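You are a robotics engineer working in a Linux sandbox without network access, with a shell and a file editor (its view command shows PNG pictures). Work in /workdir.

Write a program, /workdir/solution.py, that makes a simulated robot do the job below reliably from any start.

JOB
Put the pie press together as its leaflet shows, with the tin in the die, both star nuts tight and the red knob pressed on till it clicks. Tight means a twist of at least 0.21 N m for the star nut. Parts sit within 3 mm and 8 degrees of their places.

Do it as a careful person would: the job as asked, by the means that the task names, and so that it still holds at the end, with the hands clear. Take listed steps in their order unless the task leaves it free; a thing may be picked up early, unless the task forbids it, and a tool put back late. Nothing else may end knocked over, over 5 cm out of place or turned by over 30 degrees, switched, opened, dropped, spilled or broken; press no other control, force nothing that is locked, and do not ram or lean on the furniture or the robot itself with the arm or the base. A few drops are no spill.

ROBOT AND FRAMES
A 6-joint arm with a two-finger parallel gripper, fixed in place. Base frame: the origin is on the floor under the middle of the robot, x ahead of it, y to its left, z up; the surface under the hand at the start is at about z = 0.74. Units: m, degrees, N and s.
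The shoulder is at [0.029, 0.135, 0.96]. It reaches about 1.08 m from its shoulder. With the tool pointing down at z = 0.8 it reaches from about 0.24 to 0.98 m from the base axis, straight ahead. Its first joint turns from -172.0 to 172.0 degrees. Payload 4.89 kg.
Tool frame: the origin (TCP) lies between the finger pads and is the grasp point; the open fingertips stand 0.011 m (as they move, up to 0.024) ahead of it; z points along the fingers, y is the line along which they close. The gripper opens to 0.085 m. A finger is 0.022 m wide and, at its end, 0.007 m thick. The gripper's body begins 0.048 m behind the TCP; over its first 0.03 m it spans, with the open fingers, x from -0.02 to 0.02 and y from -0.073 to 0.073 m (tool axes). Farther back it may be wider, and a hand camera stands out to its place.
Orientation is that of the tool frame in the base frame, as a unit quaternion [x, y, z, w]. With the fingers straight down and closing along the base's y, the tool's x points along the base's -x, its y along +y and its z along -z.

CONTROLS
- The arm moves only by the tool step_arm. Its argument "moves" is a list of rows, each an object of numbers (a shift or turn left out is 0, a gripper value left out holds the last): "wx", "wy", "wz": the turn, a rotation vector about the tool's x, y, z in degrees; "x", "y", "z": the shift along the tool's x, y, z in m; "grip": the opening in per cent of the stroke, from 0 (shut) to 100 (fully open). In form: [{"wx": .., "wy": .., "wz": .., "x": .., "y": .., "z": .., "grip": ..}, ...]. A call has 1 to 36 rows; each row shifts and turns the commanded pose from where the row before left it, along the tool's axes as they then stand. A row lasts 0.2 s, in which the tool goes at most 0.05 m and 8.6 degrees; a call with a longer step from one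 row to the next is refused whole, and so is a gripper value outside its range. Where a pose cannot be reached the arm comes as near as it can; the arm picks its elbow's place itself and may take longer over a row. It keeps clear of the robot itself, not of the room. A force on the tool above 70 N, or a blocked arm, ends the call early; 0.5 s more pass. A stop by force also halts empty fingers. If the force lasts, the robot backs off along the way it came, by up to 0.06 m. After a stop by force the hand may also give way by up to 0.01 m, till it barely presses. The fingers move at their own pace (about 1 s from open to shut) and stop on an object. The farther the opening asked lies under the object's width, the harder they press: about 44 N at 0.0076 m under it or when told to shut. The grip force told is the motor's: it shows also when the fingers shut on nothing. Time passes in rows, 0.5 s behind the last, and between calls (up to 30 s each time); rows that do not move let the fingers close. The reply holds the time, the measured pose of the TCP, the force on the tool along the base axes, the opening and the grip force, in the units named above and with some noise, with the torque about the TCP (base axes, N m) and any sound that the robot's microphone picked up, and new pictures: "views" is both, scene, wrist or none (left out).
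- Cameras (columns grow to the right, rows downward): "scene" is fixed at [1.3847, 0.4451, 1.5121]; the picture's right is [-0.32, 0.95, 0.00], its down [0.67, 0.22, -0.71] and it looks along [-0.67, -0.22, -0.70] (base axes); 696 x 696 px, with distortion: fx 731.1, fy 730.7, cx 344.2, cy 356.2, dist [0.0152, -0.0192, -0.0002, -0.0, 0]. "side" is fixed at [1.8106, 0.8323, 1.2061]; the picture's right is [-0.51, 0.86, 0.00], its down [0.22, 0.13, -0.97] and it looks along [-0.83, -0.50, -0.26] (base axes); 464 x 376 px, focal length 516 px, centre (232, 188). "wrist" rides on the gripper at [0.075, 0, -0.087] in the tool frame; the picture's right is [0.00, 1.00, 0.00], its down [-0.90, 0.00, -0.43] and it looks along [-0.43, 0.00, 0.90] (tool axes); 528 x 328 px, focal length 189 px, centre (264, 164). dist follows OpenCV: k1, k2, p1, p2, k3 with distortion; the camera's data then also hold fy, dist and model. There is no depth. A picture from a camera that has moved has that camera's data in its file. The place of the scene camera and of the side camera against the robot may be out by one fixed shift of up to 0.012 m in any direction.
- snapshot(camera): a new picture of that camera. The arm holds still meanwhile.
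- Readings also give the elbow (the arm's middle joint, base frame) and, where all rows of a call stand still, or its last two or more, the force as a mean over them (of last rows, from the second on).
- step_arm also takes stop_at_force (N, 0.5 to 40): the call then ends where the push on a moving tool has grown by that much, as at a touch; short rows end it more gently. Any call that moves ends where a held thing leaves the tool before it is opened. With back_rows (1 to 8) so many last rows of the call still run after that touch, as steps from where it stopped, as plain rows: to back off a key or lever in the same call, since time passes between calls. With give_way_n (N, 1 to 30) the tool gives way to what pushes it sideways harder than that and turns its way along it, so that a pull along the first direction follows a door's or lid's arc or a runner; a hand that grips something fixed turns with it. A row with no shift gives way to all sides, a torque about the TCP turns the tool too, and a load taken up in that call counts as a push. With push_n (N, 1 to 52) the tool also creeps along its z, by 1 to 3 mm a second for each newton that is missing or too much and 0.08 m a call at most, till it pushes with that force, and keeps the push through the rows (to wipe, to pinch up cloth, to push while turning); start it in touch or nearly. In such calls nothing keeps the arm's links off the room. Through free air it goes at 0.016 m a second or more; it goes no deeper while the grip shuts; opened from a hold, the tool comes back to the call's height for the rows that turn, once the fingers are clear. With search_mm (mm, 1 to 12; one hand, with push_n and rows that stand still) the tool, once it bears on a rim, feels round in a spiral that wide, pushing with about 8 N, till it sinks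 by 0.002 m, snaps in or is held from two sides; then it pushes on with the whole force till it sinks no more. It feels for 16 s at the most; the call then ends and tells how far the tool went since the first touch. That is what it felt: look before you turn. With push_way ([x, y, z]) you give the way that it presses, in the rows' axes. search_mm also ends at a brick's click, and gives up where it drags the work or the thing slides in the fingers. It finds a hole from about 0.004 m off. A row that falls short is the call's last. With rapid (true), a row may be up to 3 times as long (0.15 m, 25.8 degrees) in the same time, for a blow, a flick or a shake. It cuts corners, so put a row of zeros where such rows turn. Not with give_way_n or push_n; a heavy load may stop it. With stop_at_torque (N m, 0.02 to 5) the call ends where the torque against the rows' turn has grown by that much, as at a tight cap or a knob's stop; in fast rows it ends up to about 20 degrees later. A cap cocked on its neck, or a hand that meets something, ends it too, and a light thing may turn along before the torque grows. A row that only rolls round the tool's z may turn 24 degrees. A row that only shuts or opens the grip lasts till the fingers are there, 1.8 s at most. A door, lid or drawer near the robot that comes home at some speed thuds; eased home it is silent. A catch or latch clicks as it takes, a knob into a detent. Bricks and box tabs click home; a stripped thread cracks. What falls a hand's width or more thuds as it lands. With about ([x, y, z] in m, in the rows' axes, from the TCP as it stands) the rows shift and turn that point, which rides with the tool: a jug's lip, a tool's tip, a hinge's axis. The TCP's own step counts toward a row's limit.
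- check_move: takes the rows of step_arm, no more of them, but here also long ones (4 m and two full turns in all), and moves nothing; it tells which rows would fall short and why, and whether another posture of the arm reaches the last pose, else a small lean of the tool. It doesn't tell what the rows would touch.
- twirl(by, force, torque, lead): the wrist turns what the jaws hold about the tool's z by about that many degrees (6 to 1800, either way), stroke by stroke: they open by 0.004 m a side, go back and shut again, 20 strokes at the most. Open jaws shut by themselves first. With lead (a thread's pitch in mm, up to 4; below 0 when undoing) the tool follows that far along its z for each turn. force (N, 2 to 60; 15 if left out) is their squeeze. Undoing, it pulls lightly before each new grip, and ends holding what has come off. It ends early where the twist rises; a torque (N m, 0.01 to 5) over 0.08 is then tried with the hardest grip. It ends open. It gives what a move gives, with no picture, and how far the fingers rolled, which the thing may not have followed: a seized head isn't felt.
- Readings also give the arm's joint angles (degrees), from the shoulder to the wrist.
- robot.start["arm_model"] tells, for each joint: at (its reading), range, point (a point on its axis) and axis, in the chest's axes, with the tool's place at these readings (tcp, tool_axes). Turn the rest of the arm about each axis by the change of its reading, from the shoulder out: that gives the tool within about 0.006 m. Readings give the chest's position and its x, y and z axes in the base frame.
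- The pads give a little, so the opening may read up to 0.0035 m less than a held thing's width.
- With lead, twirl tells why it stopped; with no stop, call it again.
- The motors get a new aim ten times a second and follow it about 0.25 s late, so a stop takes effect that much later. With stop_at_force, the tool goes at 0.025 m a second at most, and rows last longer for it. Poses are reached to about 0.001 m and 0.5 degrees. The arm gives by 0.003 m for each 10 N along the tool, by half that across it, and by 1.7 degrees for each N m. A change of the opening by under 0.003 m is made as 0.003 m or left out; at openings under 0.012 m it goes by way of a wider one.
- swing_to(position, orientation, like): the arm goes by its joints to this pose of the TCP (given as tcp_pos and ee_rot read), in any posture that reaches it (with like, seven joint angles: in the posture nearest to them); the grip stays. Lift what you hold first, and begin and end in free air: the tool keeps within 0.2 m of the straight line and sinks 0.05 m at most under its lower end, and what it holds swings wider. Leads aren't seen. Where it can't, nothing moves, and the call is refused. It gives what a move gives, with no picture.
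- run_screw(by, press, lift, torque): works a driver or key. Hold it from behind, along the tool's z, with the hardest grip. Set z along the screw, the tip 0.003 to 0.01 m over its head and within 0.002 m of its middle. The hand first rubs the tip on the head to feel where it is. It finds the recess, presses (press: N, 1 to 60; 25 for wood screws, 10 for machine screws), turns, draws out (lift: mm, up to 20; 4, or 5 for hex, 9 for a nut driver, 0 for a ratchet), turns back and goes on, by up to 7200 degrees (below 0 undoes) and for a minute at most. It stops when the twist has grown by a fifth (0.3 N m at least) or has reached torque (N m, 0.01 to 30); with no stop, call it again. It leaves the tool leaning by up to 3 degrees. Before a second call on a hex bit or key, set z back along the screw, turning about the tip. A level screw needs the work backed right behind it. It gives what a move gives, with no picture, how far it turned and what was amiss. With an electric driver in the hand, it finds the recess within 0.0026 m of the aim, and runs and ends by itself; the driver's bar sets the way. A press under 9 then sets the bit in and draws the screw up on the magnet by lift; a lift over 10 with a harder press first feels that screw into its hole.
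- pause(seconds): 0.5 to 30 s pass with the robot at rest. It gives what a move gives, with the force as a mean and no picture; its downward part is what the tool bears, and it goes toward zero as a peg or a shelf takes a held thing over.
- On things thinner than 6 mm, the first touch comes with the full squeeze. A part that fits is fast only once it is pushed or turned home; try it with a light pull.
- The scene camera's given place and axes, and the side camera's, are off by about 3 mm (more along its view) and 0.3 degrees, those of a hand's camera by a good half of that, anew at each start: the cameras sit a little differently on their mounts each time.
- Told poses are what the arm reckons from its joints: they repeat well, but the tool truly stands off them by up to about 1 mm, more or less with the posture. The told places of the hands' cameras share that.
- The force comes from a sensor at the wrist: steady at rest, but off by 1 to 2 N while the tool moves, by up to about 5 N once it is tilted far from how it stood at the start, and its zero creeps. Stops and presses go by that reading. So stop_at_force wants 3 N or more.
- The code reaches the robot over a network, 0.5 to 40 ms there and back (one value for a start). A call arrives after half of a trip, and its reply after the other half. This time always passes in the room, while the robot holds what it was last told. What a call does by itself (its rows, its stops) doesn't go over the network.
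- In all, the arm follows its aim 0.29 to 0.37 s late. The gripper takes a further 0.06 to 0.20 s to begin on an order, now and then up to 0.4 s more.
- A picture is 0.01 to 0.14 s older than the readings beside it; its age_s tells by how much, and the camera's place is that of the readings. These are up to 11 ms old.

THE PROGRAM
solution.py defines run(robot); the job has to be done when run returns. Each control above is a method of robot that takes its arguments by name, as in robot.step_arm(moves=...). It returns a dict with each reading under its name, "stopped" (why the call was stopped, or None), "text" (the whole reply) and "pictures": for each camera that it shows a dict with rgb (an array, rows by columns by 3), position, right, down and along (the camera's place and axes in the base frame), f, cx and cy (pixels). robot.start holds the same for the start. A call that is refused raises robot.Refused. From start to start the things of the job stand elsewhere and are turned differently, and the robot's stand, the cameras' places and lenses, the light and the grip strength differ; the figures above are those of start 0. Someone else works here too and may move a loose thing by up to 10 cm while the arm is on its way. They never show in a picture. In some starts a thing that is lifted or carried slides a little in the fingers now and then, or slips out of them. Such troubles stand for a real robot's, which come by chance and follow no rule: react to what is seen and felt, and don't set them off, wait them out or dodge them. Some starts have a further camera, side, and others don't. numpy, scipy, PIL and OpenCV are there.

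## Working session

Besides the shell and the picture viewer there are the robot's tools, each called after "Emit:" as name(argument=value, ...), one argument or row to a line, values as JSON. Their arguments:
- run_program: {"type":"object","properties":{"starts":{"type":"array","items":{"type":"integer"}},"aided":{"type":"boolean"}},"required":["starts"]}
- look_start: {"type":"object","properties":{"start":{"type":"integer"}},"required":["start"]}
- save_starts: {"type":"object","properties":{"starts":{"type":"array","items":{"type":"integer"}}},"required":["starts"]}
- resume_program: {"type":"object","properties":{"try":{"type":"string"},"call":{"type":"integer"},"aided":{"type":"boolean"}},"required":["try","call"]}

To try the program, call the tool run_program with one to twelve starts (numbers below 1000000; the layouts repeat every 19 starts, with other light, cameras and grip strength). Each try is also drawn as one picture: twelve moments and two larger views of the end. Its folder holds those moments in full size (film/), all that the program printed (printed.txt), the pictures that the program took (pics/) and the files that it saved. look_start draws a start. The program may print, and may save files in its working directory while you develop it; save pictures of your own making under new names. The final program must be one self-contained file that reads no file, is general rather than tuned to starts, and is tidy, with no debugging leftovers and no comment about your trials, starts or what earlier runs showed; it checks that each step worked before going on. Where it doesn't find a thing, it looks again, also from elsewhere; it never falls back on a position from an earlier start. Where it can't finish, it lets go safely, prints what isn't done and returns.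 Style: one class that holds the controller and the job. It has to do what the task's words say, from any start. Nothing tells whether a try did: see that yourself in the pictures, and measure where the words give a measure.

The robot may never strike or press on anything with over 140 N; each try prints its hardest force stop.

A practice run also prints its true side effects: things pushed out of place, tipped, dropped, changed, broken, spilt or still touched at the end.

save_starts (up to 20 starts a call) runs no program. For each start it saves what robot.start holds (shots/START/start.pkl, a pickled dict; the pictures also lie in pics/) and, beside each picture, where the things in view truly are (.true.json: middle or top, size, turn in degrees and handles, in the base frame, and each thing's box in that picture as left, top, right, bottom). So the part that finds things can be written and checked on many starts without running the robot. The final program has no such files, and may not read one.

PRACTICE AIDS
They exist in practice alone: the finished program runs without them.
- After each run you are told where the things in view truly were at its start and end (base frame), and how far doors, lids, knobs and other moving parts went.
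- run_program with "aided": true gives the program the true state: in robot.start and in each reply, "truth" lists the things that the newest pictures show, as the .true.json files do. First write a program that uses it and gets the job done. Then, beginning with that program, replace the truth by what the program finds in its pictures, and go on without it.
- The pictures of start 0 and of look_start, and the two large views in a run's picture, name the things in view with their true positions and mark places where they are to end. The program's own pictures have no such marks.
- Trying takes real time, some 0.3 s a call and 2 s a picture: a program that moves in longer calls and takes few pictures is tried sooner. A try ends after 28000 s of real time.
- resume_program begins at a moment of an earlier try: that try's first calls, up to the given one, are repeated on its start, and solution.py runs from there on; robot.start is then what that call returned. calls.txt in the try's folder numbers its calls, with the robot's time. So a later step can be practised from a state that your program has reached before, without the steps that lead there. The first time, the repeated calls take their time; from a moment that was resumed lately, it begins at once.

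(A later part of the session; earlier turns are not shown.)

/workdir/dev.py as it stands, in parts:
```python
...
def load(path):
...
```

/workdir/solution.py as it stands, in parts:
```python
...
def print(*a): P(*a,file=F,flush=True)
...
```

```bash
cd /workdir && ls && wc -l src/*.py && cat src/a_geom.py src/b_shapes.py src/c_hand.py
```

```text
data.py
dev.py
dimfit.py
lib0.py
pics
runs
shots
solution.py
src
start0
t1.py
t2.py
t3.py
t4.py
t5.py
t6.py
tools.py
v
   77 src/a_geom.py
  146 src/b_shapes.py
   25 src/c_hand.py
  118 src/d_vision.py
  128 src/e_find.py
  494 total
"""Puts the pie press together, following its leaflet.

The parts are known by their shapes. They are found in the pictures by colour and outline, measured
closely with the wrist camera (which first calibrates itself on the press), fitted by feel, and
checked by depth, force, sound and sight.

Lengths are in metres and angles in degrees; the tables of shapes are in millimetres.
Poses are 4 x 4 matrices. A part's own frame has its origin in the middle of its underside.
"""
from types import SimpleNamespace as Record

import cv2
import numpy as np
from scipy import ndimage
from scipy.spatial.transform import Rotation

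MM = 0.001
UP = np.array([0.0, 0.0, 1.0])
TABLE = 0.74


# ---------------------------------------------------------------------------- poses

def pose(position=(0, 0, 0), turn=(0, 0, 0)):
    """A pose from a position and a rotation vector."""
    out = np.eye(4)
    out[:3, :3] = Rotation.from_rotvec(np.array(turn, float), degrees=True).as_matrix()
    out[:3, 3] = position
    return out


def standing(x, y, z, yaw=0.0):
    return pose((x, y, z), (0, 0, yaw))


def inverse(frame):
    out = np.eye(4)
    out[:3, :3] = frame[:3, :3].T
    out[:3, 3] = -frame[:3, :3].T @ frame[:3, 3]
    return out


def apply(frame, points):
    return np.asarray(points, float) @ frame[:3, :3].T + frame[:3, 3]


def shifted(frame, shift):
    out = frame.copy()
    out[:3, 3] += shift
    return out


def turn_of(frame):
    return Rotation.from_matrix(frame[:3, :3]).as_rotvec(degrees=True)


def yaw_of(frame):
    return np.degrees(np.arctan2(frame[1, 0], frame[0, 0]))


def tilt_of(frame):
    return np.degrees(np.arccos(np.clip(frame[2, 2], -1, 1)))


def wrap(angle, period=360.0):
    return (angle + period / 2) % period - period / 2


def unit(vectors):
    return vectors / (np.linalg.norm(vectors, axis=-1, keepdims=True) + 1e-12)


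def apart(a, b):
    """The level distance between two poses."""
    return np.linalg.norm(a[:2, 3] - b[:2, 3])


# ---------------------------------------------------------------------------- shapes

CELL = 0.25  # mm, the grain of the look-up images that tell a solid's inside


def raster(outline, holes=()):
    """A test for points (in mm) that lie well inside an outline and outside its round holes."""
    low = np.min(outline, axis=0) - 1
    size = ((np.max(outline, axis=0) + 1 - low) / CELL).astype(int) + 1
    image = np.zeros(size[::-1], np.uint8)
    cv2.fillPoly(image, [np.round((outline - low) / CELL).astype(np.int32)], 1)
    for x, y, radius in holes:
        cv2.circle(image, [int(round(c)) for c in ((x, y) - low) / CELL], int(radius / CELL), 0, -1)
    image = cv2.erode(image, np.ones((5, 5), np.uint8)).astype(bool)

    def inside(a, b):
        column = np.clip((a - low[0]) / CELL + 0.5, 0, size[0] - 1).astype(int)
        row = np.clip((b - low[1]) / CELL + 0.5, 0, size[1] - 1).astype(int)
        return image[row, column]
    return inside


def circle(radius, spacing=1.5):
    """Outward directions round a circle."""
    angles = np.linspace(0, 2 * np.pi, int(np.clip(2 * np.pi * radius / spacing, 20, 72)), endpoint=False)
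    return np.stack([np.cos(angles), np.sin(angles), 0 * angles], axis=1)


def edge(points, normal_a, normal_b, crease):
    """Points on the line between two faces. A crease always shows, another edge only as an outline."""
    normal_a, normal_b = np.broadcast_to(normal_a, points.shape), np.broadcast_to(normal_b, points.shape)
    return np.column_stack([points * MM, unit(np.cross(normal_a, normal_b)), normal_a, normal_b,
                            np.full(len(points), float(crease))])


def lathe(profile, creases, x=0.0):
    """A solid of revolution. The (radius, height) profile runs up the outside and down the bore."""
    profile = np.array(profile, float)
    centre = np.array([x, 0.0, 0.0])
    sides = np.roll(profile, -1, axis=0) - profile
    normals = unit(np.stack([sides[:, 1], -sides[:, 0]], axis=1))
    edges = []
    for i, (radius, height) in enumerate(profile):
        if radius > 0:
            out = circle(radius)
            before, after = (out * n[0] + UP * n[1] for n in (normals[i - 1], normals[i]))
            edges.append(edge(centre + out * radius + UP * height, before, after, i in creases))
    section = raster(np.where(profile[:, :1] == 0, profile - (2, 0), profile))
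    return Record(edges=edges, walls=[(x, a, a + s) for a, s in zip(profile, sides) if s[1] > 2.5],
                  inside=lambda p: section(np.hypot(p[..., 0] - x, p[..., 1]), p[..., 2]))


def prism(outline, bottom, top, holes=(), spacing=3.0, crease=True):
    """An upright prism on an anticlockwise outline, with round holes (x, y, radius) through it."""
    ring = np.vstack([outline, outline[:1]])
    along = np.append(0, np.cumsum(np.linalg.norm(np.diff(ring, axis=0), axis=1)))

    def at(s):
        return np.stack([np.interp(s % along[-1], along, ring[:, k]) for k in (0, 1)] + [0 * s], axis=1)
    steps = np.arange(spacing / 2, along[-1], spacing)
    out = np.cross(unit(at(steps + 0.2) - at(steps - 0.2)), UP)
    edges = [edge(at(steps) + UP * top, out, UP, crease), edge(at(steps) + UP * bottom, out, -UP, False)]
    for x, y, radius in holes:
        out = circle(radius)
        edges += [edge((x, y, height) + out * radius, -out, face, True)
                  for height, face in ((top - 0.5, UP), (bottom + 0.5, -UP))]
    section = raster(outline, holes)
    return Record(edges=edges, walls=[], inside=lambda p: (
        section(p[..., 0], p[..., 1]) & (p[..., 2] > bottom + 0.4) & (p[..., 2] < top - 0.4)))


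def rounded(corners, radius):
    """The outline of a convex polygon with rounded corners, from the middles of its corner arcs."""
    rim = np.array(corners, float)[:, None] + radius * circle(50)[:, :2]
    return cv2.convexHull(rim.reshape(-1, 2).astype(np.float32))[:, 0].astype(float)


def mirrored(*corners):
    return [(sx * x, sy * y) for x, y in corners for sx in (1, -1) for sy in (1, -1)]


def star(mean, depth):
    angles = np.linspace(0, 2 * np.pi, 120, endpoint=False)
    return (mean + depth * np.cos(6 * angles))[:, None] * np.stack([np.cos(angles), np.sin(angles)], axis=1)


def shape(*solids, **facts):
    edges = np.vstack([e for solid in solids for e in solid.edges])
    return Record(solids=solids, edges=edges, height=edges[:, 2].max(), **facts)


POST = 72.0
POST_PROFILE = [(0, 19.5), (5.8, 19.5), (5.8, 117.3), (3.65, 124.4), (3.65, 139.3), (3, 140), (0, 140)]
SHAPES = {
    'base': shape(prism(rounded(mirrored((94.3, 49.4)), 1), 4, 16.2, crease=False),
                  lathe([(21.7, 19.5), (25.9, 19.5), (25.9, 25), (21.7, 24.4)], (2, 3)),
                  lathe(POST_PROFILE, (5,), POST), lathe(POST_PROFILE, (5,), -POST)),
    'die': shape(lathe([(0, 0), (19.7, 0), (19.7, 6), (29.7, 6), (29.7, 36), (26.1, 36), (19.7, 14.3), (0, 14.3)],
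                       (4, 5, 6))),
    'tin': shape(lathe([(0, 0), (19.3, 0), (24.9, 20.7), (24, 20.7), (19, 1), (0, 1)], (2, 4))),
    'plate': shape(prism(rounded(mirrored((80.9, 8.3), (20, 21.9)), 7), 0, 7.9,
                         [(0, 0, 22.85), (POST, 0, 6.75), (-POST, 0, 6.75)])),
    'punch': shape(lathe([(0, 0), (17, 0), (21.6, 20), (21.6, 36), (5.9, 36), (5.9, 110.4), (3.7, 111), (3.7, 123.2),
                          (3, 124), (0, 124)], (3, 8))),
    'sleeve': shape(lathe([(6.5, 0), (11.5, 0), (11.5, 42.7), (6.5, 42.3)], (2, 3))),
    'crosshead': shape(prism(rounded(mirrored((79.9, 8)), 8), 0, 15.6,
                             [(0, 0, 9.6), (POST, 0, 6.4), (-POST, 0, 6.4)])),
    'bush': shape(lathe([(6.5, 0), (9, 0), (9, 12), (14.65, 12), (14.65, 21.9), (6.8, 21.7)], (4, 5))),
    'nut': shape(prism(star(14.2, 1.25), 5, 15.8, [(0, 0, 4.25)], 1.5),
                 lathe([(4, 0), (10, 0), (10, 6), (4, 6)], ())),
    'collar': shape(lathe([(6.3, 0), (12.8, 0), (12.8, 11.8), (6.3, 11.6)], (2, 3))),
    'knob': shape(lathe([(4, 0), (11.5, 0), (11.5, 13), (19.5, 18), (19.5, 27.9), (14.8, 33), (6.5, 35), (0, 35),
                         (0, 12), (4, 12)], ())),
}


def visible_edges(model, eye):
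    """Points and directions of the edges that show from the point eye, in the shape's own frame."""
    rows = model.edges
    sight = eye - rows[:, :3]
    front_a, front_b = (sight * rows[:, 6:9]).sum(1) > 0, (sight * rows[:, 9:12]).sum(1) > 0
    found = [rows[np.where(rows[:, 12] > 0, front_a | front_b, front_a != front_b), :6]]
    for x, (r0, z0), (r1, z1) in (wall for solid in model.solids for wall in solid.walls):
        ex, ey, ez = eye / MM - (x, 0, 0)
        graze = (r0 + (r1 - r0) / (z1 - z0) * (ez - z0)) / max(np.hypot(ex, ey), 1e-6)
        if abs(graze) < 1:
            count = int((z1 - z0) / 2.5) + 1
            for angle in np.arctan2(ey, ex) + np.array([1, -1]) * np.arccos(graze):
                out = np.array([np.cos(angle), np.sin(angle), 0])
                start, run = out * r0 + (x, 0, z0), out * (r1 - r0) + UP * (z1 - z0)
                line = start + (np.arange(count)[:, None] + 0.5) / count * run
                found.append(np.column_stack([line * MM, np.tile(unit(run), (count, 1))]))
    found = np.vstack(found)
    found = found[~shadowed(model, found[:, :3], eye)]
    return found[:, :3], found[:, 3:]


RAY_STEPS = np.concatenate([np.arange(1.0, 12), np.arange(12.0, 60, 2), np.arange(60.0, 240, 4)])


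def shadowed(model, points, eye):
    """Which points the shape hides from the eye, all in the shape's own frame."""
    rays = points[:, None] / MM + unit(eye - points)[:, None] * RAY_STEPS[:, None]
    return np.any([solid.inside(rays).any(axis=1) for solid in model.solids], axis=0)


# ---------------------------------------------------------------------------- hand and arm

STROKE = 0.085
CAMERA_MOUNT = pose((0.075, 0, -0.087)) @ pose(turn=(0, -25.5, 0)) @ pose(turn=(0, 0, 90))


def fingertip(width):
    """How far the fingertips stand ahead of the TCP at this opening."""
    return np.sqrt(0.0571 ** 2 - (width / 2 - 0.006) ** 2) - 0.0333


def hand_boxes(width):
    """The hand as boxes (low corner, high corner) in the tool frame: the pads come first."""
    half, tip = width / 2 / MM, fingertip(width) / MM
    finger = [[(-11, half, tip - 38), (11, half + 7, tip)],
              [(-8, half + 7, tip - 38), (8, half + 14, tip - 4)],
              [(-20, max(half - 8, 0), tip - 56), (20, half + 15, tip - 37)],
              [(-14, half, tip - 70), (14, half + 34, tip - 38)],
              [(-20, 0, -100), (20, max(half + 32, 68), tip - 66)],
              [(-20, 0, -100), (20, half + 5, tip - 56 if half > 20 else -48)]]
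    boxes = [box for (x0, y0, z0), (x1, y1, z1) in finger
             for box in ([(x0, y0, z0), (x1, y1, z1)], [(x0, -y1, z0), (x1, -y0, z1)])]
    return np.array(boxes + [[(-20, -25, -100), (20, 25, -47)]]) * MM
```

```bash
cd /workdir && cat src/d_vision.py src/e_find.py dev.py data.py lib0.py tools.py
```

```text
# ---------------------------------------------------------------------------- pictures

def make_view(picture, tool=None, width=STROKE):
    """A picture with its gradients. A wrist picture keeps the tool's pose, a fixed one its own."""
    frame = np.eye(4)
    frame[:3, :3] = Rotation.from_matrix(
        np.column_stack([picture['right'], picture['down'], picture['along']])).as_matrix()
    frame[:3, 3] = picture['position']
    rgb = cv2.GaussianBlur(picture['rgb'].astype(np.float32), (0, 0), 0.6)
    slopes = [cv2.Scharr(rgb, -1, *axis, scale=1 / 32) for axis in ((1, 0), (0, 1))]
    return Record(rgb=rgb, slopes=slopes, level=cv2.GaussianBlur(rgb.mean(axis=2), (0, 0), 2.0) + 25,
                  camera=frame, tool=tool, width=width, dist=picture.get('dist'),
                  focal=np.array([picture['f'], picture.get('fy', picture['f'])]),
                  centre=np.array([picture['cx'], picture['cy']]) - 0.5)


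def project(view, points):
    """The pixels of points given in the camera's frame."""
    flat = points[..., :2] / np.maximum(points[..., 2:], 1e-3)
    if view.dist is not None:
        k1, k2, p1, p2, k3 = view.dist
        r2 = np.minimum((flat ** 2).sum(axis=-1, keepdims=True), 1.5)
        skew = 2 * flat * (flat @ (p2, p1))[..., None] + r2 * (p2, p1)
        flat = flat * (1 + k1 * r2 + k2 * r2 ** 2 + k3 * r2 ** 3) + skew
    return flat * view.focal + view.centre


def sample(image, pixels, how=cv2.INTER_LINEAR):
    """An image's values at a two-dimensional array of pixels."""
    return cv2.remap(image, np.clip(pixels, -9999, 9999).astype(np.float32), None, how,
                     borderMode=cv2.BORDER_REPLICATE)


def in_sight(view, points):
    """Which points (in the camera's frame) lie in the picture and are not behind the hand."""
    pixels = project(view, points)
    seen = (points[..., 2] > 0.02) & np.all((pixels > 3) & (pixels < np.array(view.rgb.shape[1::-1]) - 4), axis=-1)
    if view.tool is not None:
        mount = inverse(view.tool) @ view.camera
        rays = points @ mount[:3, :3].T + 1e-9
        for low, high in hand_boxes(view.width):
            a, b = (low - MM - mount[:3, 3]) / rays, (high + MM - mount[:3, 3]) / rays
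            enter, leave = np.minimum(a, b).max(axis=-1), np.maximum(a, b).min(axis=-1)
            seen &= (enter > leave) | (enter > 1) | (leave < 0)
    return seen


def outline_in(view, model, placed, covers=()):
    """The edges of a shape that a view shows: their points, pixels and normals in the picture.

    placed is the shape's pose in the camera's frame; covers are (shape, pose) pairs that may hide it.
    """
    points, directions = visible_edges(model, inverse(placed)[:3, 3])
    keep = in_sight(view, apply(placed, points))
    for other, where in covers:
        to_other = inverse(where) @ view.camera
        keep[keep] = ~shadowed(other, apply(to_other @ placed, points[keep]), to_other[:3, 3])
    points, directions = points[keep], directions[keep]
    pixels = project(view, apply(placed, points))
    along = unit(project(view, apply(placed, points + directions * 1e-4)) - pixels)
    return points, pixels, along[:, ::-1] * (1, -1)


def edge_strength(view, pixels, normals):
    """How clearly the picture has an edge with these normals at these pixels, and its contrast."""
    du, dv = (sample(slope, pixels, cv2.INTER_CUBIC) for slope in view.slopes)
    nu, nv = normals[:, None, :1], normals[:, None, 1:]
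    across = np.linalg.norm(du * nu + dv * nv, axis=-1)
    lengthwise = np.linalg.norm(dv * nu - du * nv, axis=-1)
    clear = np.maximum(across - 1.5 * lengthwise, 0) / sample(view.level, pixels)
    return clear / (clear + 0.05), across


def find_edges(view, pixels, normals, reach):
    """For each edge point, how far along its normal the picture's edge lies, and how clear that is."""
    steps = np.arange(-reach - 0.25, reach + 0.3, 0.25)
    clear, contrast = edge_strength(view, pixels[:, None] + steps[:, None] * normals[:, None], normals)
    peak = (contrast[:, 1:-1] >= contrast[:, :-2]) & (contrast[:, 1:-1] > contrast[:, 2:])
    merit = peak * clear[:, 1:-1] * np.exp(-0.5 * (steps[1:-1] / reach) ** 2)
    rows, best = np.arange(len(pixels)), merit.argmax(axis=1) + 1
    before, top, after = (contrast[rows, best + k] for k in (-1, 0, 1))
    between = np.clip(0.5 * (before - after) / np.minimum(before - 2 * top + after, -1e-6), -1, 1)
    return steps[best] + 0.25 * between, clear[rows, best] * peak[rows, best - 1]


def fit(model, views, place, spread, reaches=(4, 2.5, 1.5, 1.5), covers=()):
    """Fits a shape's edges to pictures.

    place(x, view) gives the shape's pose in the camera's frame for the unknowns x, which are expected
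    within spread of zero. Returns x, the share of the edges that the pictures confirm, and their number.
    """
    spread = np.array(spread, float)
    x, share, count = np.zeros(len(spread)), 0.0, 0
    for reach in reaches:
        matches = []
        for view in views:
            points, pixels, normals = outline_in(view, model, place(x, view), covers)
            if len(points) > 5:
                offsets, weights = find_edges(view, pixels, normals, reach)
                matches.append((view, points, normals, (pixels * normals).sum(axis=1) + offsets, weights))
        if not matches:
            return x, 0.0, 0

        def misses(y):
            return np.concatenate([(project(view, apply(place(y, view), points)) * normals).sum(axis=1) - goal
                                   for view, points, normals, goal, _ in matches])
        clear = np.concatenate([match[-1] for match in matches])
        miss = misses(x)
        slopes = np.column_stack([misses(x + step) - miss for step in np.diag(spread * 0.01)]) * 100
        for scale in np.array([0.6, 0.4, 0.3, 0.3]) * reach:
            weights = clear / (1 + (miss / scale) ** 2) ** 2
            step = np.linalg.solve(slopes.T @ (slopes * weights[:, None]) + np.eye(len(x)),
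                                   -slopes.T @ (weights * miss) - x / spread)
            x, miss = x + step * spread, miss + slopes @ step
        share, count = np.mean(np.minimum(clear / 0.5, 1) * np.exp(-0.5 * (miss / 0.7) ** 2)), len(miss)
    return x, share, count


# ---------------------------------------------------------------------------- finding things

# Each part's colour, the height of the face that shows it (mm), and the turn after which it looks the same.
LOOKS = {'base': ('green', 18, 180), 'plate': ('light', 8, 180), 'crosshead': ('green', 16, 180),
         'die': ('grey', 36, 0), 'punch': ('light', 36, 0), 'tin': ('grey', 20, 0), 'knob': ('red', 24, 0),
         'bush': ('brass', 20, 0), 'collar': ('light', 12, 0), 'sleeve': ('dark', 40, 0), 'nut': ('dark', 14, 60)}


def ramp(values, zero, one):
    return np.clip((values - zero) / (one - zero), 0, 1)


def colours(view):
    """For each colour, how well each pixel has it, judged against the wood of the table."""
    if not hasattr(view, 'colours'):
        red, green, blue = np.moveaxis(np.log(view.rgb + 6), -1, 0)
        tones = np.stack([red - green, blue - green, green])
        wood = (tones[0] > 0.1) & (tones[0] < 0.45) & (tones[1] < -0.18) & (tones[1] > -0.62) & (tones[2] > 4)
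        typical = np.median(tones[:, wood], axis=1) if wood.sum() > 500 else np.array([0.24, -0.35, 4.95])
        warm, cool, bright = (tones - typical[:, None, None]).astype(np.float32)
        maps = dict(green=ramp(warm, -0.29, -0.37), red=ramp(warm, 0.2, 0.35), brass=ramp(cool, -0.17, -0.32))
        plain = (1 - maps['green']) * (1 - maps['red']) * (1 - maps['brass'])
        maps['grey'] = plain * ramp(cool, 0.1, 0.22)
        maps['light'] = maps['grey'] * ramp(bright, -0.8, -0.5)
        maps['dark'] = plain * ramp(bright + np.minimum(0.22 - cool, 0.2) * 2, -0.15, -0.55)
        maps['wood'] = (plain - maps['grey']) * ramp(bright, -1.1, -0.7)
        rows, columns = np.mgrid[:view.rgb.shape[0], :view.rgb.shape[1]]
        rays = np.dstack([(np.dstack([columns, rows]) - view.centre) / view.focal, np.ones(rows.shape)])[::2, ::2]
        maps['open'] = cv2.erode(cv2.resize(in_sight(view, rays).astype(np.float32), rows.shape[::-1]), None)
        view.colours = maps
    return view.colours


def colour_at(views, colour, points):
    """How well a two-dimensional array of points has a colour, over the views, and how well they are seen."""
    total, weight = 0.0, 1e-9
    for view in views:
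        local = apply(inverse(view.camera), points)
        pixels = project(view, local)
        sharpness = np.minimum(view.focal[0] * MM / np.maximum(np.linalg.norm(local, axis=-1), 0.02), 0.8) ** 2
        seen = sample(colours(view)['open'], pixels) * (local[..., 2] > 0.02) * sharpness
        total, weight = total + seen * sample(colours(view)[colour], pixels), weight + seen
    return (total / weight).astype(np.float32), weight


def level_grid(centre, radius, step, height):
    ticks = np.arange(-round(radius / step), round(radius / step) + 1) * step
    x, y = np.meshgrid(ticks + centre[0], ticks + centre[1])
    return np.dstack([x, y, np.full(x.shape, height)])


def footprint(model, frame, step):
    """A kernel that weighs what a shape covers from above against a band round it."""
    corners = apply(frame, model.edges[:, :3])[:, :2] / step
    half = int(np.abs(corners).max() + 0.012 / step) + 2
    inner = np.zeros((2 * half + 1,) * 2, np.uint8)
    cv2.fillConvexPoly(inner, np.round((cv2.convexHull(corners.astype(np.float32)) + half) * 16).astype(np.int32),
                       1, shift=4)
    away = ndimage.distance_transform_edt(1 - inner) * step
    band = (away > 0.003) & (away < 0.012)
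    return (inner / inner.sum() - band / band.sum()).astype(np.float32)


def peaks(scores, count, spacing, least):
    """The rows and columns of the best local maxima."""
    rows, columns = np.nonzero((scores == ndimage.maximum_filter(scores, int(spacing) | 1)) & (scores > least))
    found = []
    for k in np.argsort(-scores[rows, columns]):
        if len(found) < count and all(np.hypot(rows[k] - r, columns[k] - c) > spacing / 2 for r, c in found):
            found.append((rows[k], columns[k]))
    return found


def scan(model, views, place, spans, covers=()):
    """The unknowns, on a grid within spans of zero, at which a shape's edges meet the clearest edges."""
    axes = [np.linspace(-span, span, count) for span, count in spans]
    trials = np.stack(np.meshgrid(*axes), axis=-1).reshape(-1, len(spans))
    total, count = np.zeros(len(trials)), 1
    for view in views:
        points, pixels, normals = outline_in(view, model, place(0 * trials[0], view), covers)
        if len(points) > 5:
            some = slice(None, None, len(points) // 150 + 1)
            moved = [project(view, apply(place(step, view), points[some])) - pixels[some]
                     for step in np.diag([span / 10 for span, _ in spans])]
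            tried = pixels[some, None] + np.einsum('tk,kpc->ptc', trials / [span / 10 for span, _ in spans], moved)
            total += edge_strength(view, tried, normals[some])[0].sum(axis=0)
            count += len(tried)
    return trials[total.argmax()], total.max() / count


def refine(kind, views, guess, span=0.005, covers=(), turn=None):
    """The pose of a part that rests near guess, the share of its edges confirmed, and their number."""
    model, period = SHAPES[kind], LOOKS[kind][2]
    turn = (6.0 if period or tilt_of(guess) % 180 > 5 else 0.0) if turn is None else turn

    def slid(frame, x):
        return shifted(pose(turn=(0, 0, x[2])) @ shifted(frame, -frame[:3, 3]), frame[:3, 3] + (x[0], x[1], 0))
    spans = [(span, 11), (span, 11), (max(turn, 0.01), 5 if turn > 1 and period != 60 else 2)]
    trials = []
    for start in ([guess @ pose(turn=(0, 0, a)) for a in range(0, 60, 10)] if period == 60 else [guess]):
        x, merit = scan(model, views, lambda y, view: inverse(view.camera) @ slid(start, y), spans, covers)
        trials.append((merit, slid(start, x)))
    start = max(trials, key=lambda trial: trial[0])[1]
    x, share, count = fit(model, views, lambda y, view: inverse(view.camera) @ slid(start, y),
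                          (0.003, 0.003, max(turn, 0.01)), (2.5, 1.5, 1.5), covers)
    return slid(start, x), share, count


def candidates(kind, views, centre, radius, level, count=5, step=0.0025):
    """Where a part may stand on a level within radius of centre: (merit, pose), the best first."""
    colour, height, period = LOOKS[kind]
    grid = level_grid(centre, radius + (0.1 if period == 180 else 0.04), step, level + height * MM)
    image = colour_at(views, colour, grid)[0]
    yaws = np.arange(0, 180, 6) if period == 180 else [0]
    scores = np.array([cv2.filter2D(image, -1, footprint(SHAPES[kind], pose(turn=(0, 0, yaw)), step))
                       for yaw in yaws])
    best = scores.max(axis=0) * (np.linalg.norm(grid[..., :2] - centre[:2], axis=-1) < radius)
    found = []
    for row, column in peaks(best, count, 0.03 / step, 0.2):
        guess = standing(*grid[row, column, :2], level, yaws[scores[:, row, column].argmax()])
        near = sorted((view for view in views if in_sight(view, apply(inverse(view.camera), guess[:3, 3]))),
                      key=lambda view: np.linalg.norm(view.camera[:3, 3] - guess[:3, 3]) / view.focal[0])[:3]
        frame, share, edges = refine(kind, near, guess, 0.006)
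        if edges > 20:
            found.append((share * min(best[row, column] / 0.45, 1), frame))
    return sorted(found, key=lambda item: -item[0])


import glob,pickle
from tools import grid
exec(''.join(open(f).read() for f in sorted(glob.glob('/workdir/src/[a-e]_*.py'))))
NAMES={'pie press base':'base','bottom die':'die','party pie tin':'tin','crimping plate':'plate','top punch':'punch','crosshead':'crosshead','guide bush':'bush','stop collar':'collar','spacer sleeve':'sleeve','star nut':'nut','palm knob':'knob','pie press leaflet':'leaflet'}
def load(path):
    L=pickle.load(open(path,'rb')); V=[];T={}
    W=[l for l in L if 'pic' in l and l['pic']['rgb'].shape[0]==328]
    b=np.mean([(make_view(l['pic']).camera@inverse(CAMERA_MOUNT))[:3,3]-l['p'] for l in W],0)
    for l in L:
        for t in (l.get('truth') or l.get('start',{}).get('truth') or []):
            if t['name'] in NAMES and l['tag'] in('start','high','low','end'): T[(NAMES[t['name']],tuple(t['centre']))]=standing(*t['centre'][:2],t['foot_top_z'][0],t['yaw'])
    for l in W:
        v=make_view(l['pic'],None,l.get('w',STROKE)); v.tool=shifted(v.camera@inverse(CAMERA_MOUNT),-b); v.camera=v.tool@CAMERA_MOUNT; v.tag=l['tag']; v.raw=l['pic']['rgb']; V.append(v)
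    return L,V,[(k[0],p) for k,p in T.items()],b
def draw(view,items,centre=None,half=60,scale=4,gamma=.7,covers=()):
    im=(255*(np.clip(view.rgb if not hasattr(view,'raw') else view.raw,0,255)[:,:,::-1]/255.)**gamma).astype(np.uint8)
    if centre is None: o=np.zeros(2); size=(im.shape[1]*scale,im.shape[0]*scale)
    else: o=project(view,apply(inverse(view.camera),centre))-half; size=(2*half*scale,)*2
    im=cv2.warpAffine(im,np.array([[scale,0,-o[0]*scale],[0,scale,-o[1]*scale]]),size,flags=cv2.INTER_CUBIC)
    for m,p in items:
        pts,px,n=outline_in(view,m,inverse(view.camera)@p,covers)
        for q in (px-o)*scale: cv2.circle(im,(int(q[0]*16),int(q[1]*16)),12,(255,0,255),-1,cv2.LINE_AA,4)
    return im
def calib(V,B,model=None):
    def place(x,v): return inverse(v.tool@CAMERA_MOUNT@pose(x[4:7],x[7:10]))@B@standing(*x[:4])
    x,s,n=fit(model or SHAPES['base'],V,place,[.005,.005,.002,2]+[.002]*3+[.25]*3,(5,3,2,1.5,1.5))
    for v in V: v.camera=v.tool@CAMERA_MOUNT@pose(x[4:7],x[7:10])
    return x,s,n,B@standing(*x[:4])
from dev import *
import json
def surveys():
    D=[]
    for path in [f'runs/005_start{i}/log.pkl' for i in range(19,29)]:
        L,V,T,b=load(path); B=[p for n,p in T if n=='base'][0]
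        def place(x,v): return inverse(v.tool@CAMERA_MOUNT@pose(x[4:7],x[7:10]))@B@standing(*x[:4])
        x,s,n=fit(SHAPES['base'],V,place,[.005,.005,.0001,2]+[.002]*3+[.25]*3,(5,3,2,1.5,1.5))
        for v in V: v.camera=v.tool@CAMERA_MOUNT@pose(x[4:7],x[7:10])
        D.append((L,V,T))
    return D
def shot(i):
    s=pickle.load(open(f'shots/{i}/start.pkl','rb')); T={}
    for c in s['pictures']:
        for t in json.load(open(f'shots/{i}/pics/000_{c}.true.json'))['things']:
            if t['name'] in NAMES: T[(NAMES[t['name']],tuple(t['centre']))]=standing(*t['centre'][:2],t['foot_top_z'][0],t['yaw'])
    V={c:make_view(p) for c,p in s['pictures'].items()}
    v=V['wrist']; v.tool=v.camera@inverse(CAMERA_MOUNT)
    return s,V,[(k[0],p) for k,p in T.items()]
import numpy as np, pickle, time
from scipy.spatial.transform import Rotation as Ro
def down(yaw, lean=0):
    R=np.array([[-1,0,0],[0,1,0],[0,0,-1.]])
    return Ro.from_euler('z',yaw,degrees=True).as_matrix()@Ro.from_euler('y',-lean,degrees=True).as_matrix()@R
class C:
    def __init__(s,robot):
        s.r=robot; s.last=robot.start; s.log=[]; s.p,s.R=s.pose()
    def pose(s): return np.array(s.last['tcp_pos']),Ro.from_quat(s.last['ee_rot']).as_matrix()
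    def go(s,p,R=None,grip=None,step=0.04,**kw):
        p=np.array(p,float); R=s.R if R is None else R
        p0,R0=s.p,s.R; rv=Ro.from_matrix(R0.T@R).as_rotvec(degrees=True)
        n=max(1,int(np.ceil(max(np.linalg.norm(p-p0)/step,np.linalg.norm(rv)/8))))
        rows=[];Rk=R0
        for k in range(n):
            d=Rk.T@(p-p0)/n
            row=dict(x=d[0],y=d[1],z=d[2],wx=rv[0]/n,wy=rv[1]/n,wz=rv[2]/n)
            if grip is not None: row['grip']=grip
            rows.append({a:float(b) for a,b in row.items()}); Rk=Rk@Ro.from_rotvec(rv/n,degrees=True).as_matrix()
        s.last=s.r.step_arm(moves=rows,**kw)
        p1,R1=s.pose(); s.p,s.R=p,R
        print('go',np.round(p,4),'err',np.round((p1-p)*1000,1),np.round(Ro.from_matrix(R1.T@R).as_rotvec(degrees=True),2),s.last['stopped'],s.last['clock'],s.last['ft_force'],s.last['grip_width'])
        if s.last['stopped']: s.p,s.R=p1,R1
    def grip(s,w):
        s.last=s.r.step_arm(moves=[dict(grip=float(np.clip(w/0.085*100,0,100)))])
        print('grip',w,s.last['grip_width'],s.last['grip_force'],s.last['ft_force'],s.last['clock'])
    def snap(s,tag,cam='wrist'):
        s.last=s.r.pause(seconds=0.5)
        r=s.r.snapshot(camera=cam)
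        s.log.append(dict(tag=tag,pic=r['pictures'][cam],p=s.last['tcp_pos'],q=s.last['ee_rot'],truth=r.get('truth'),j=s.last['joint angles'],w=s.last['grip_width'],cmd=(s.p,s.R)))
        print('snap',tag,s.last['mean force'])
        return r
import numpy as np, cv2, pickle
def proj(pic,P):
    d=np.asarray(P,float)-pic['position']
    z=d@pic['along']; x=d@pic['right']/z; y=d@pic['down']/z
    if 'dist' in pic and pic['dist'] is not None:
        k1,k2,p1,p2,k3=pic['dist']; r2=x*x+y*y; s=1+k1*r2+k2*r2*r2+k3*r2**3
        x,y=x*s+2*p1*x*y+p2*(r2+2*x*x),y*s+p1*(r2+2*y*y)+2*p2*x*y
    return np.stack([pic['cx']+pic['f']*x,pic['cy']+pic.get('fy',pic['f'])*y],-1)
def crop(pic,P,half,scale=4,gamma=1.0):
    u=proj(pic,P); im=pic['rgb'][:,:,::-1]
    M=np.array([[scale,0,-(u[0]-half)*scale],[0,scale,-(u[1]-half)*scale]])
    o=cv2.warpAffine(im,M,(int(2*half*scale),)*2,flags=cv2.INTER_CUBIC)
    return (255*(o/255.)**gamma).astype(np.uint8)
def grid(ims,n):
    h=max(i.shape[0] for i in ims);w=max(i.shape[1] for i in ims)
    ims=[cv2.copyMakeBorder(i,0,h-i.shape[0],0,w-i.shape[1],0) for i in ims]
    while len(ims)%n: ims.append(ims[0]*0)
    return np.vstack([np.hstack(ims[k:k+n]) for k in range(0,len(ims),n)])
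def ortho(pic,c,yaw,z,hx,hy,s=6,gamma=.7,gridmm=10):
    ys,xs=np.mgrid[-hy:hy:1/s,-hx:hx:1/s]; a=np.radians(yaw)
    P=np.stack([c[0]+(xs*np.cos(a)+ys*np.sin(a))/1000,c[1]+(xs*np.sin(a)-ys*np.cos(a))/1000,xs*0+z],-1)
    u=proj(pic,P).astype(np.float32)
    o=cv2.remap(pic['rgb'][:,:,::-1],u[...,0]-.5,u[...,1]-.5,cv2.INTER_CUBIC); o=(255*(o/255.)**gamma).astype(np.uint8)
    if gridmm:
      for x in range(-(hx//gridmm)*gridmm,hx,gridmm):
        for y in range(-(hy//gridmm)*gridmm,hy,gridmm):
            cv2.circle(o,(int((x+hx)*s),int((y+hy)*s)),1 if x and y else 2,(255,0,255),-1)
    return o
```

View /workdir/start0/pics/000_scene.png

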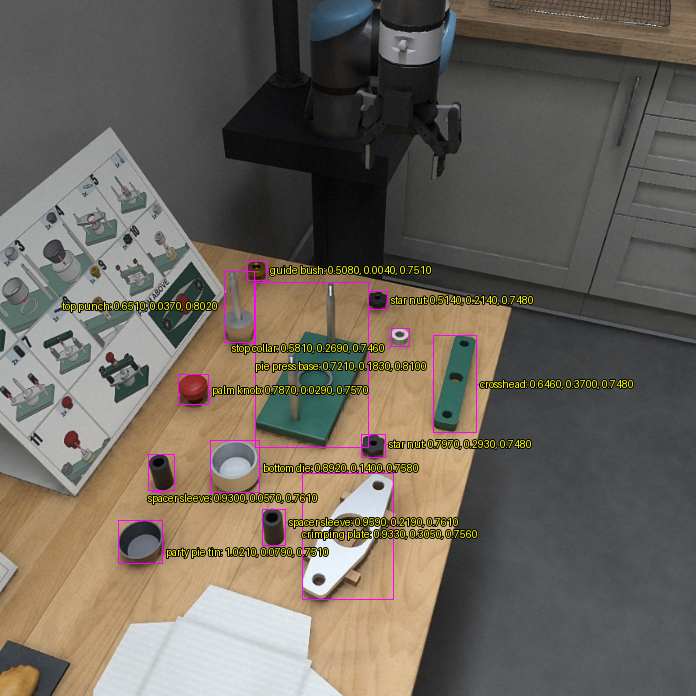

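```bash
cd /workdir && python3 -c "
import pickle,json
s=pickle.load(open('shots/0/start.pkl','rb'))
print(s.keys()); print(s['arm_model']); print(s['text'][:1500])
import glob
for i in range(19):
    T={}
    for f in glob.glob(f'shots/{i}/pics/*.true.json'):
        for t in json.load(open(f))['things']: T[(t['name'],tuple(t['centre']))]=t
    print(i,[(t['name'][:9],t['centre'][:2],t.get('yaw')) for t in T.values() if 'leaflet' in t['name'] or 'base' in t['name']])
print([(t['name'],t['centre'],t.get('size')) for t in T.values()])
"; ls runs; ls runs/004_start12 runs/005_start19
```

```text
dict_keys(['stopped', 'text', 'clock', 'tcp_pos', 'ee_rot', 'ft_force', 'moment', 'grip_width', 'grip_force', 'joint angles', 'elbow', 'chest position', 'chest axes', 'pictures', 'arm_model'])
{'at': [12.84, 3.61, 0.0, 108.97, 112.53, 90.02, 12.74], 'range': [[-170.0, 170.0], [-95.0, 112.0], [0.0, 0.0], [2.0, 164.0], [-66.0, 273.0], [-170.0, 170.0], [-175.0, 175.0]], 'point': [[0.06, 0.0, 0.0], [0.0293, 0.1345, 0.0], [0.0293, 0.1345, 0.0], [0.0846, 0.0128, 0.4242], [0.4375, 0.0932, 0.2736], [0.4092, 0.2171, 0.2736], [0.5067, 0.2392, 0.1736]], 'axis': [[0.0, 0.0, 1.0], [-0.2223, 0.975, 0.0], [0.0, 0.0, 0.0], [-0.2223, 0.975, 0.0], [0.2223, -0.975, 0.0], [-0.975, -0.2223, 0.0008], [-0.0007, -0.0005, -1.0]], 'slides': [False, False, False, False, False, False, False], 'tcp': [0.5066, 0.2392, 0.0315], 'tool_axes': [[-1.0, -0.0018, 0.0007], [-0.0018, 1.0, -0.0005], [-0.0007, -0.0005, -1.0]]}
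clock: 0.0
tcp_pos: [0.5064, 0.2393, 0.9915]
ee_rot: [-0.001, 1.0, 0.0, 0.0]
ft_force: [0.0, 0.0, 0.0]
moment: [0.0, 0.0, 0.0]
grip_width: 0.0853
grip_force: 0.0
joint angles: [12.8, 3.6, 0.0, 109.0, 112.5, 90.0, 12.7]
elbow: [0.0848, 0.0131, 1.3839]
chest position: [-0.0001, -0.0, 0.96]
chest axes: [[1.0, 0.0, 0.0], [0.0, 1.0, 0.0], [0.0, 0.0, 1.0]]
0 [('pie press', [0.721, 0.183], 180.0)]
1 [('pie press', [0.669, 0.185], -177.0), ('pie press', [0.713, -0.124], 178.0)]
2 [('pie press', [0.653, 0.114], 180.0)]
3 [('pie press', [0.696, 0.067], -13.0)]
4 [('pie press', [0.607, 0.157], -171.0)]
5 [('pie press', [0.7, 0.156], 178.0), ('pie press', [0.741, -0.192], 180.0)]
6 [('pie press', [0.683, 0.186], -175.0), ('pie press', [0.666, -0.12], -178.0)]
7 [('pie press', [0.477, -0.617], -11.0)]
8 [('pie press', [0.713, 0.184], -177.0), ('pie press', [0.653, -0.141], -175.0)]
9 [('pie press', [0.63, 0.075], -180.0), ('pie press', [0.609, -0.233], 178.0)]
10 [('pie press', [0.73, 0.175], 180.0)]
11 [('pie press', [0.682, 0.175], -169.0), ('pie press', [0.661, -0.163], 180.0)]
12 [('pie press', [0.64, -0.173], -135.0)]
13 [('pie press', [0.68, 0.125], 180.0), ('pie press', [0.79, -0.194], -177.0)]
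14 [('pie press', [0.684, 0.126], -11.0)]
15 [('pie press', [0.686, 0.171], 175.0), ('pie press', [0.729, -0.139], 176.0)]
16 [('pie press', [0.616, 0.123], -92.0), ('pie press', [0.684, -0.193], 176.0)]
17 [('pie press', [0.742, 0.171], 179.0), ('pie press', [0.813, -0.109], -179.0)]
18 [('pie press', [0.611, 0.106], 179.0), ('pie press', [0.638, -0.166], -179.0)]
[('pie press base', [0.611, 0.106, 0.81], [0.19, 0.1, 0.14]), ('bottom die', [0.871, 0.157, 0.758], [0.06, 0.06, 0.036]), ('party pie tin', [0.947, -0.051, 0.751], [0.051, 0.051, 0.021]), ('crimping plate', [0.806, 0.298, 0.756], [0.176, 0.058, 0.008]), ('top punch', [0.794, 0.082, 0.802], [0.043, 0.043, 0.124]), ('crosshead', [0.506, 0.29, 0.748], [0.176, 0.032, 0.016]), ('guide bush', [0.525, 0.341, 0.751], [0.03, 0.029, 0.022]), ('stop collar', [0.559, 0.205, 0.746], [0.026, 0.025, 0.012]), ('spacer sleeve', [0.792, -0.009, 0.761], [0.024, 0.023, 0.043]), ('spacer sleeve', [0.745, 0.171, 0.761], [0.024, 0.023, 0.043]), ('star nut', [0.498, 0.227, 0.748], [0.032, 0.032, 0.016]), ('star nut', [0.437, 0.097, 0.748], [0.032, 0.032, 0.016]), ('palm knob', [0.475, 0.009, 0.757], [0.04, 0.04, 0.035]), ('pie press leaflet', [0.638, -0.166, 0.873], [0.42, 0.193, 0.265])]
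002_start12
003_start1
004_start12
005_start19
005_start20
005_start21
005_start22
005_start23
005_start24
005_start25
005_start26
005_start27
005_start28
006_start39
runs/004_start12:
calls.txt
film
film.png
log.pkl
pics
printed.txt
solution.py

runs/005_start19:
calls.txt
film
film.png
log.pkl
pics
printed.txt
solution.py
```

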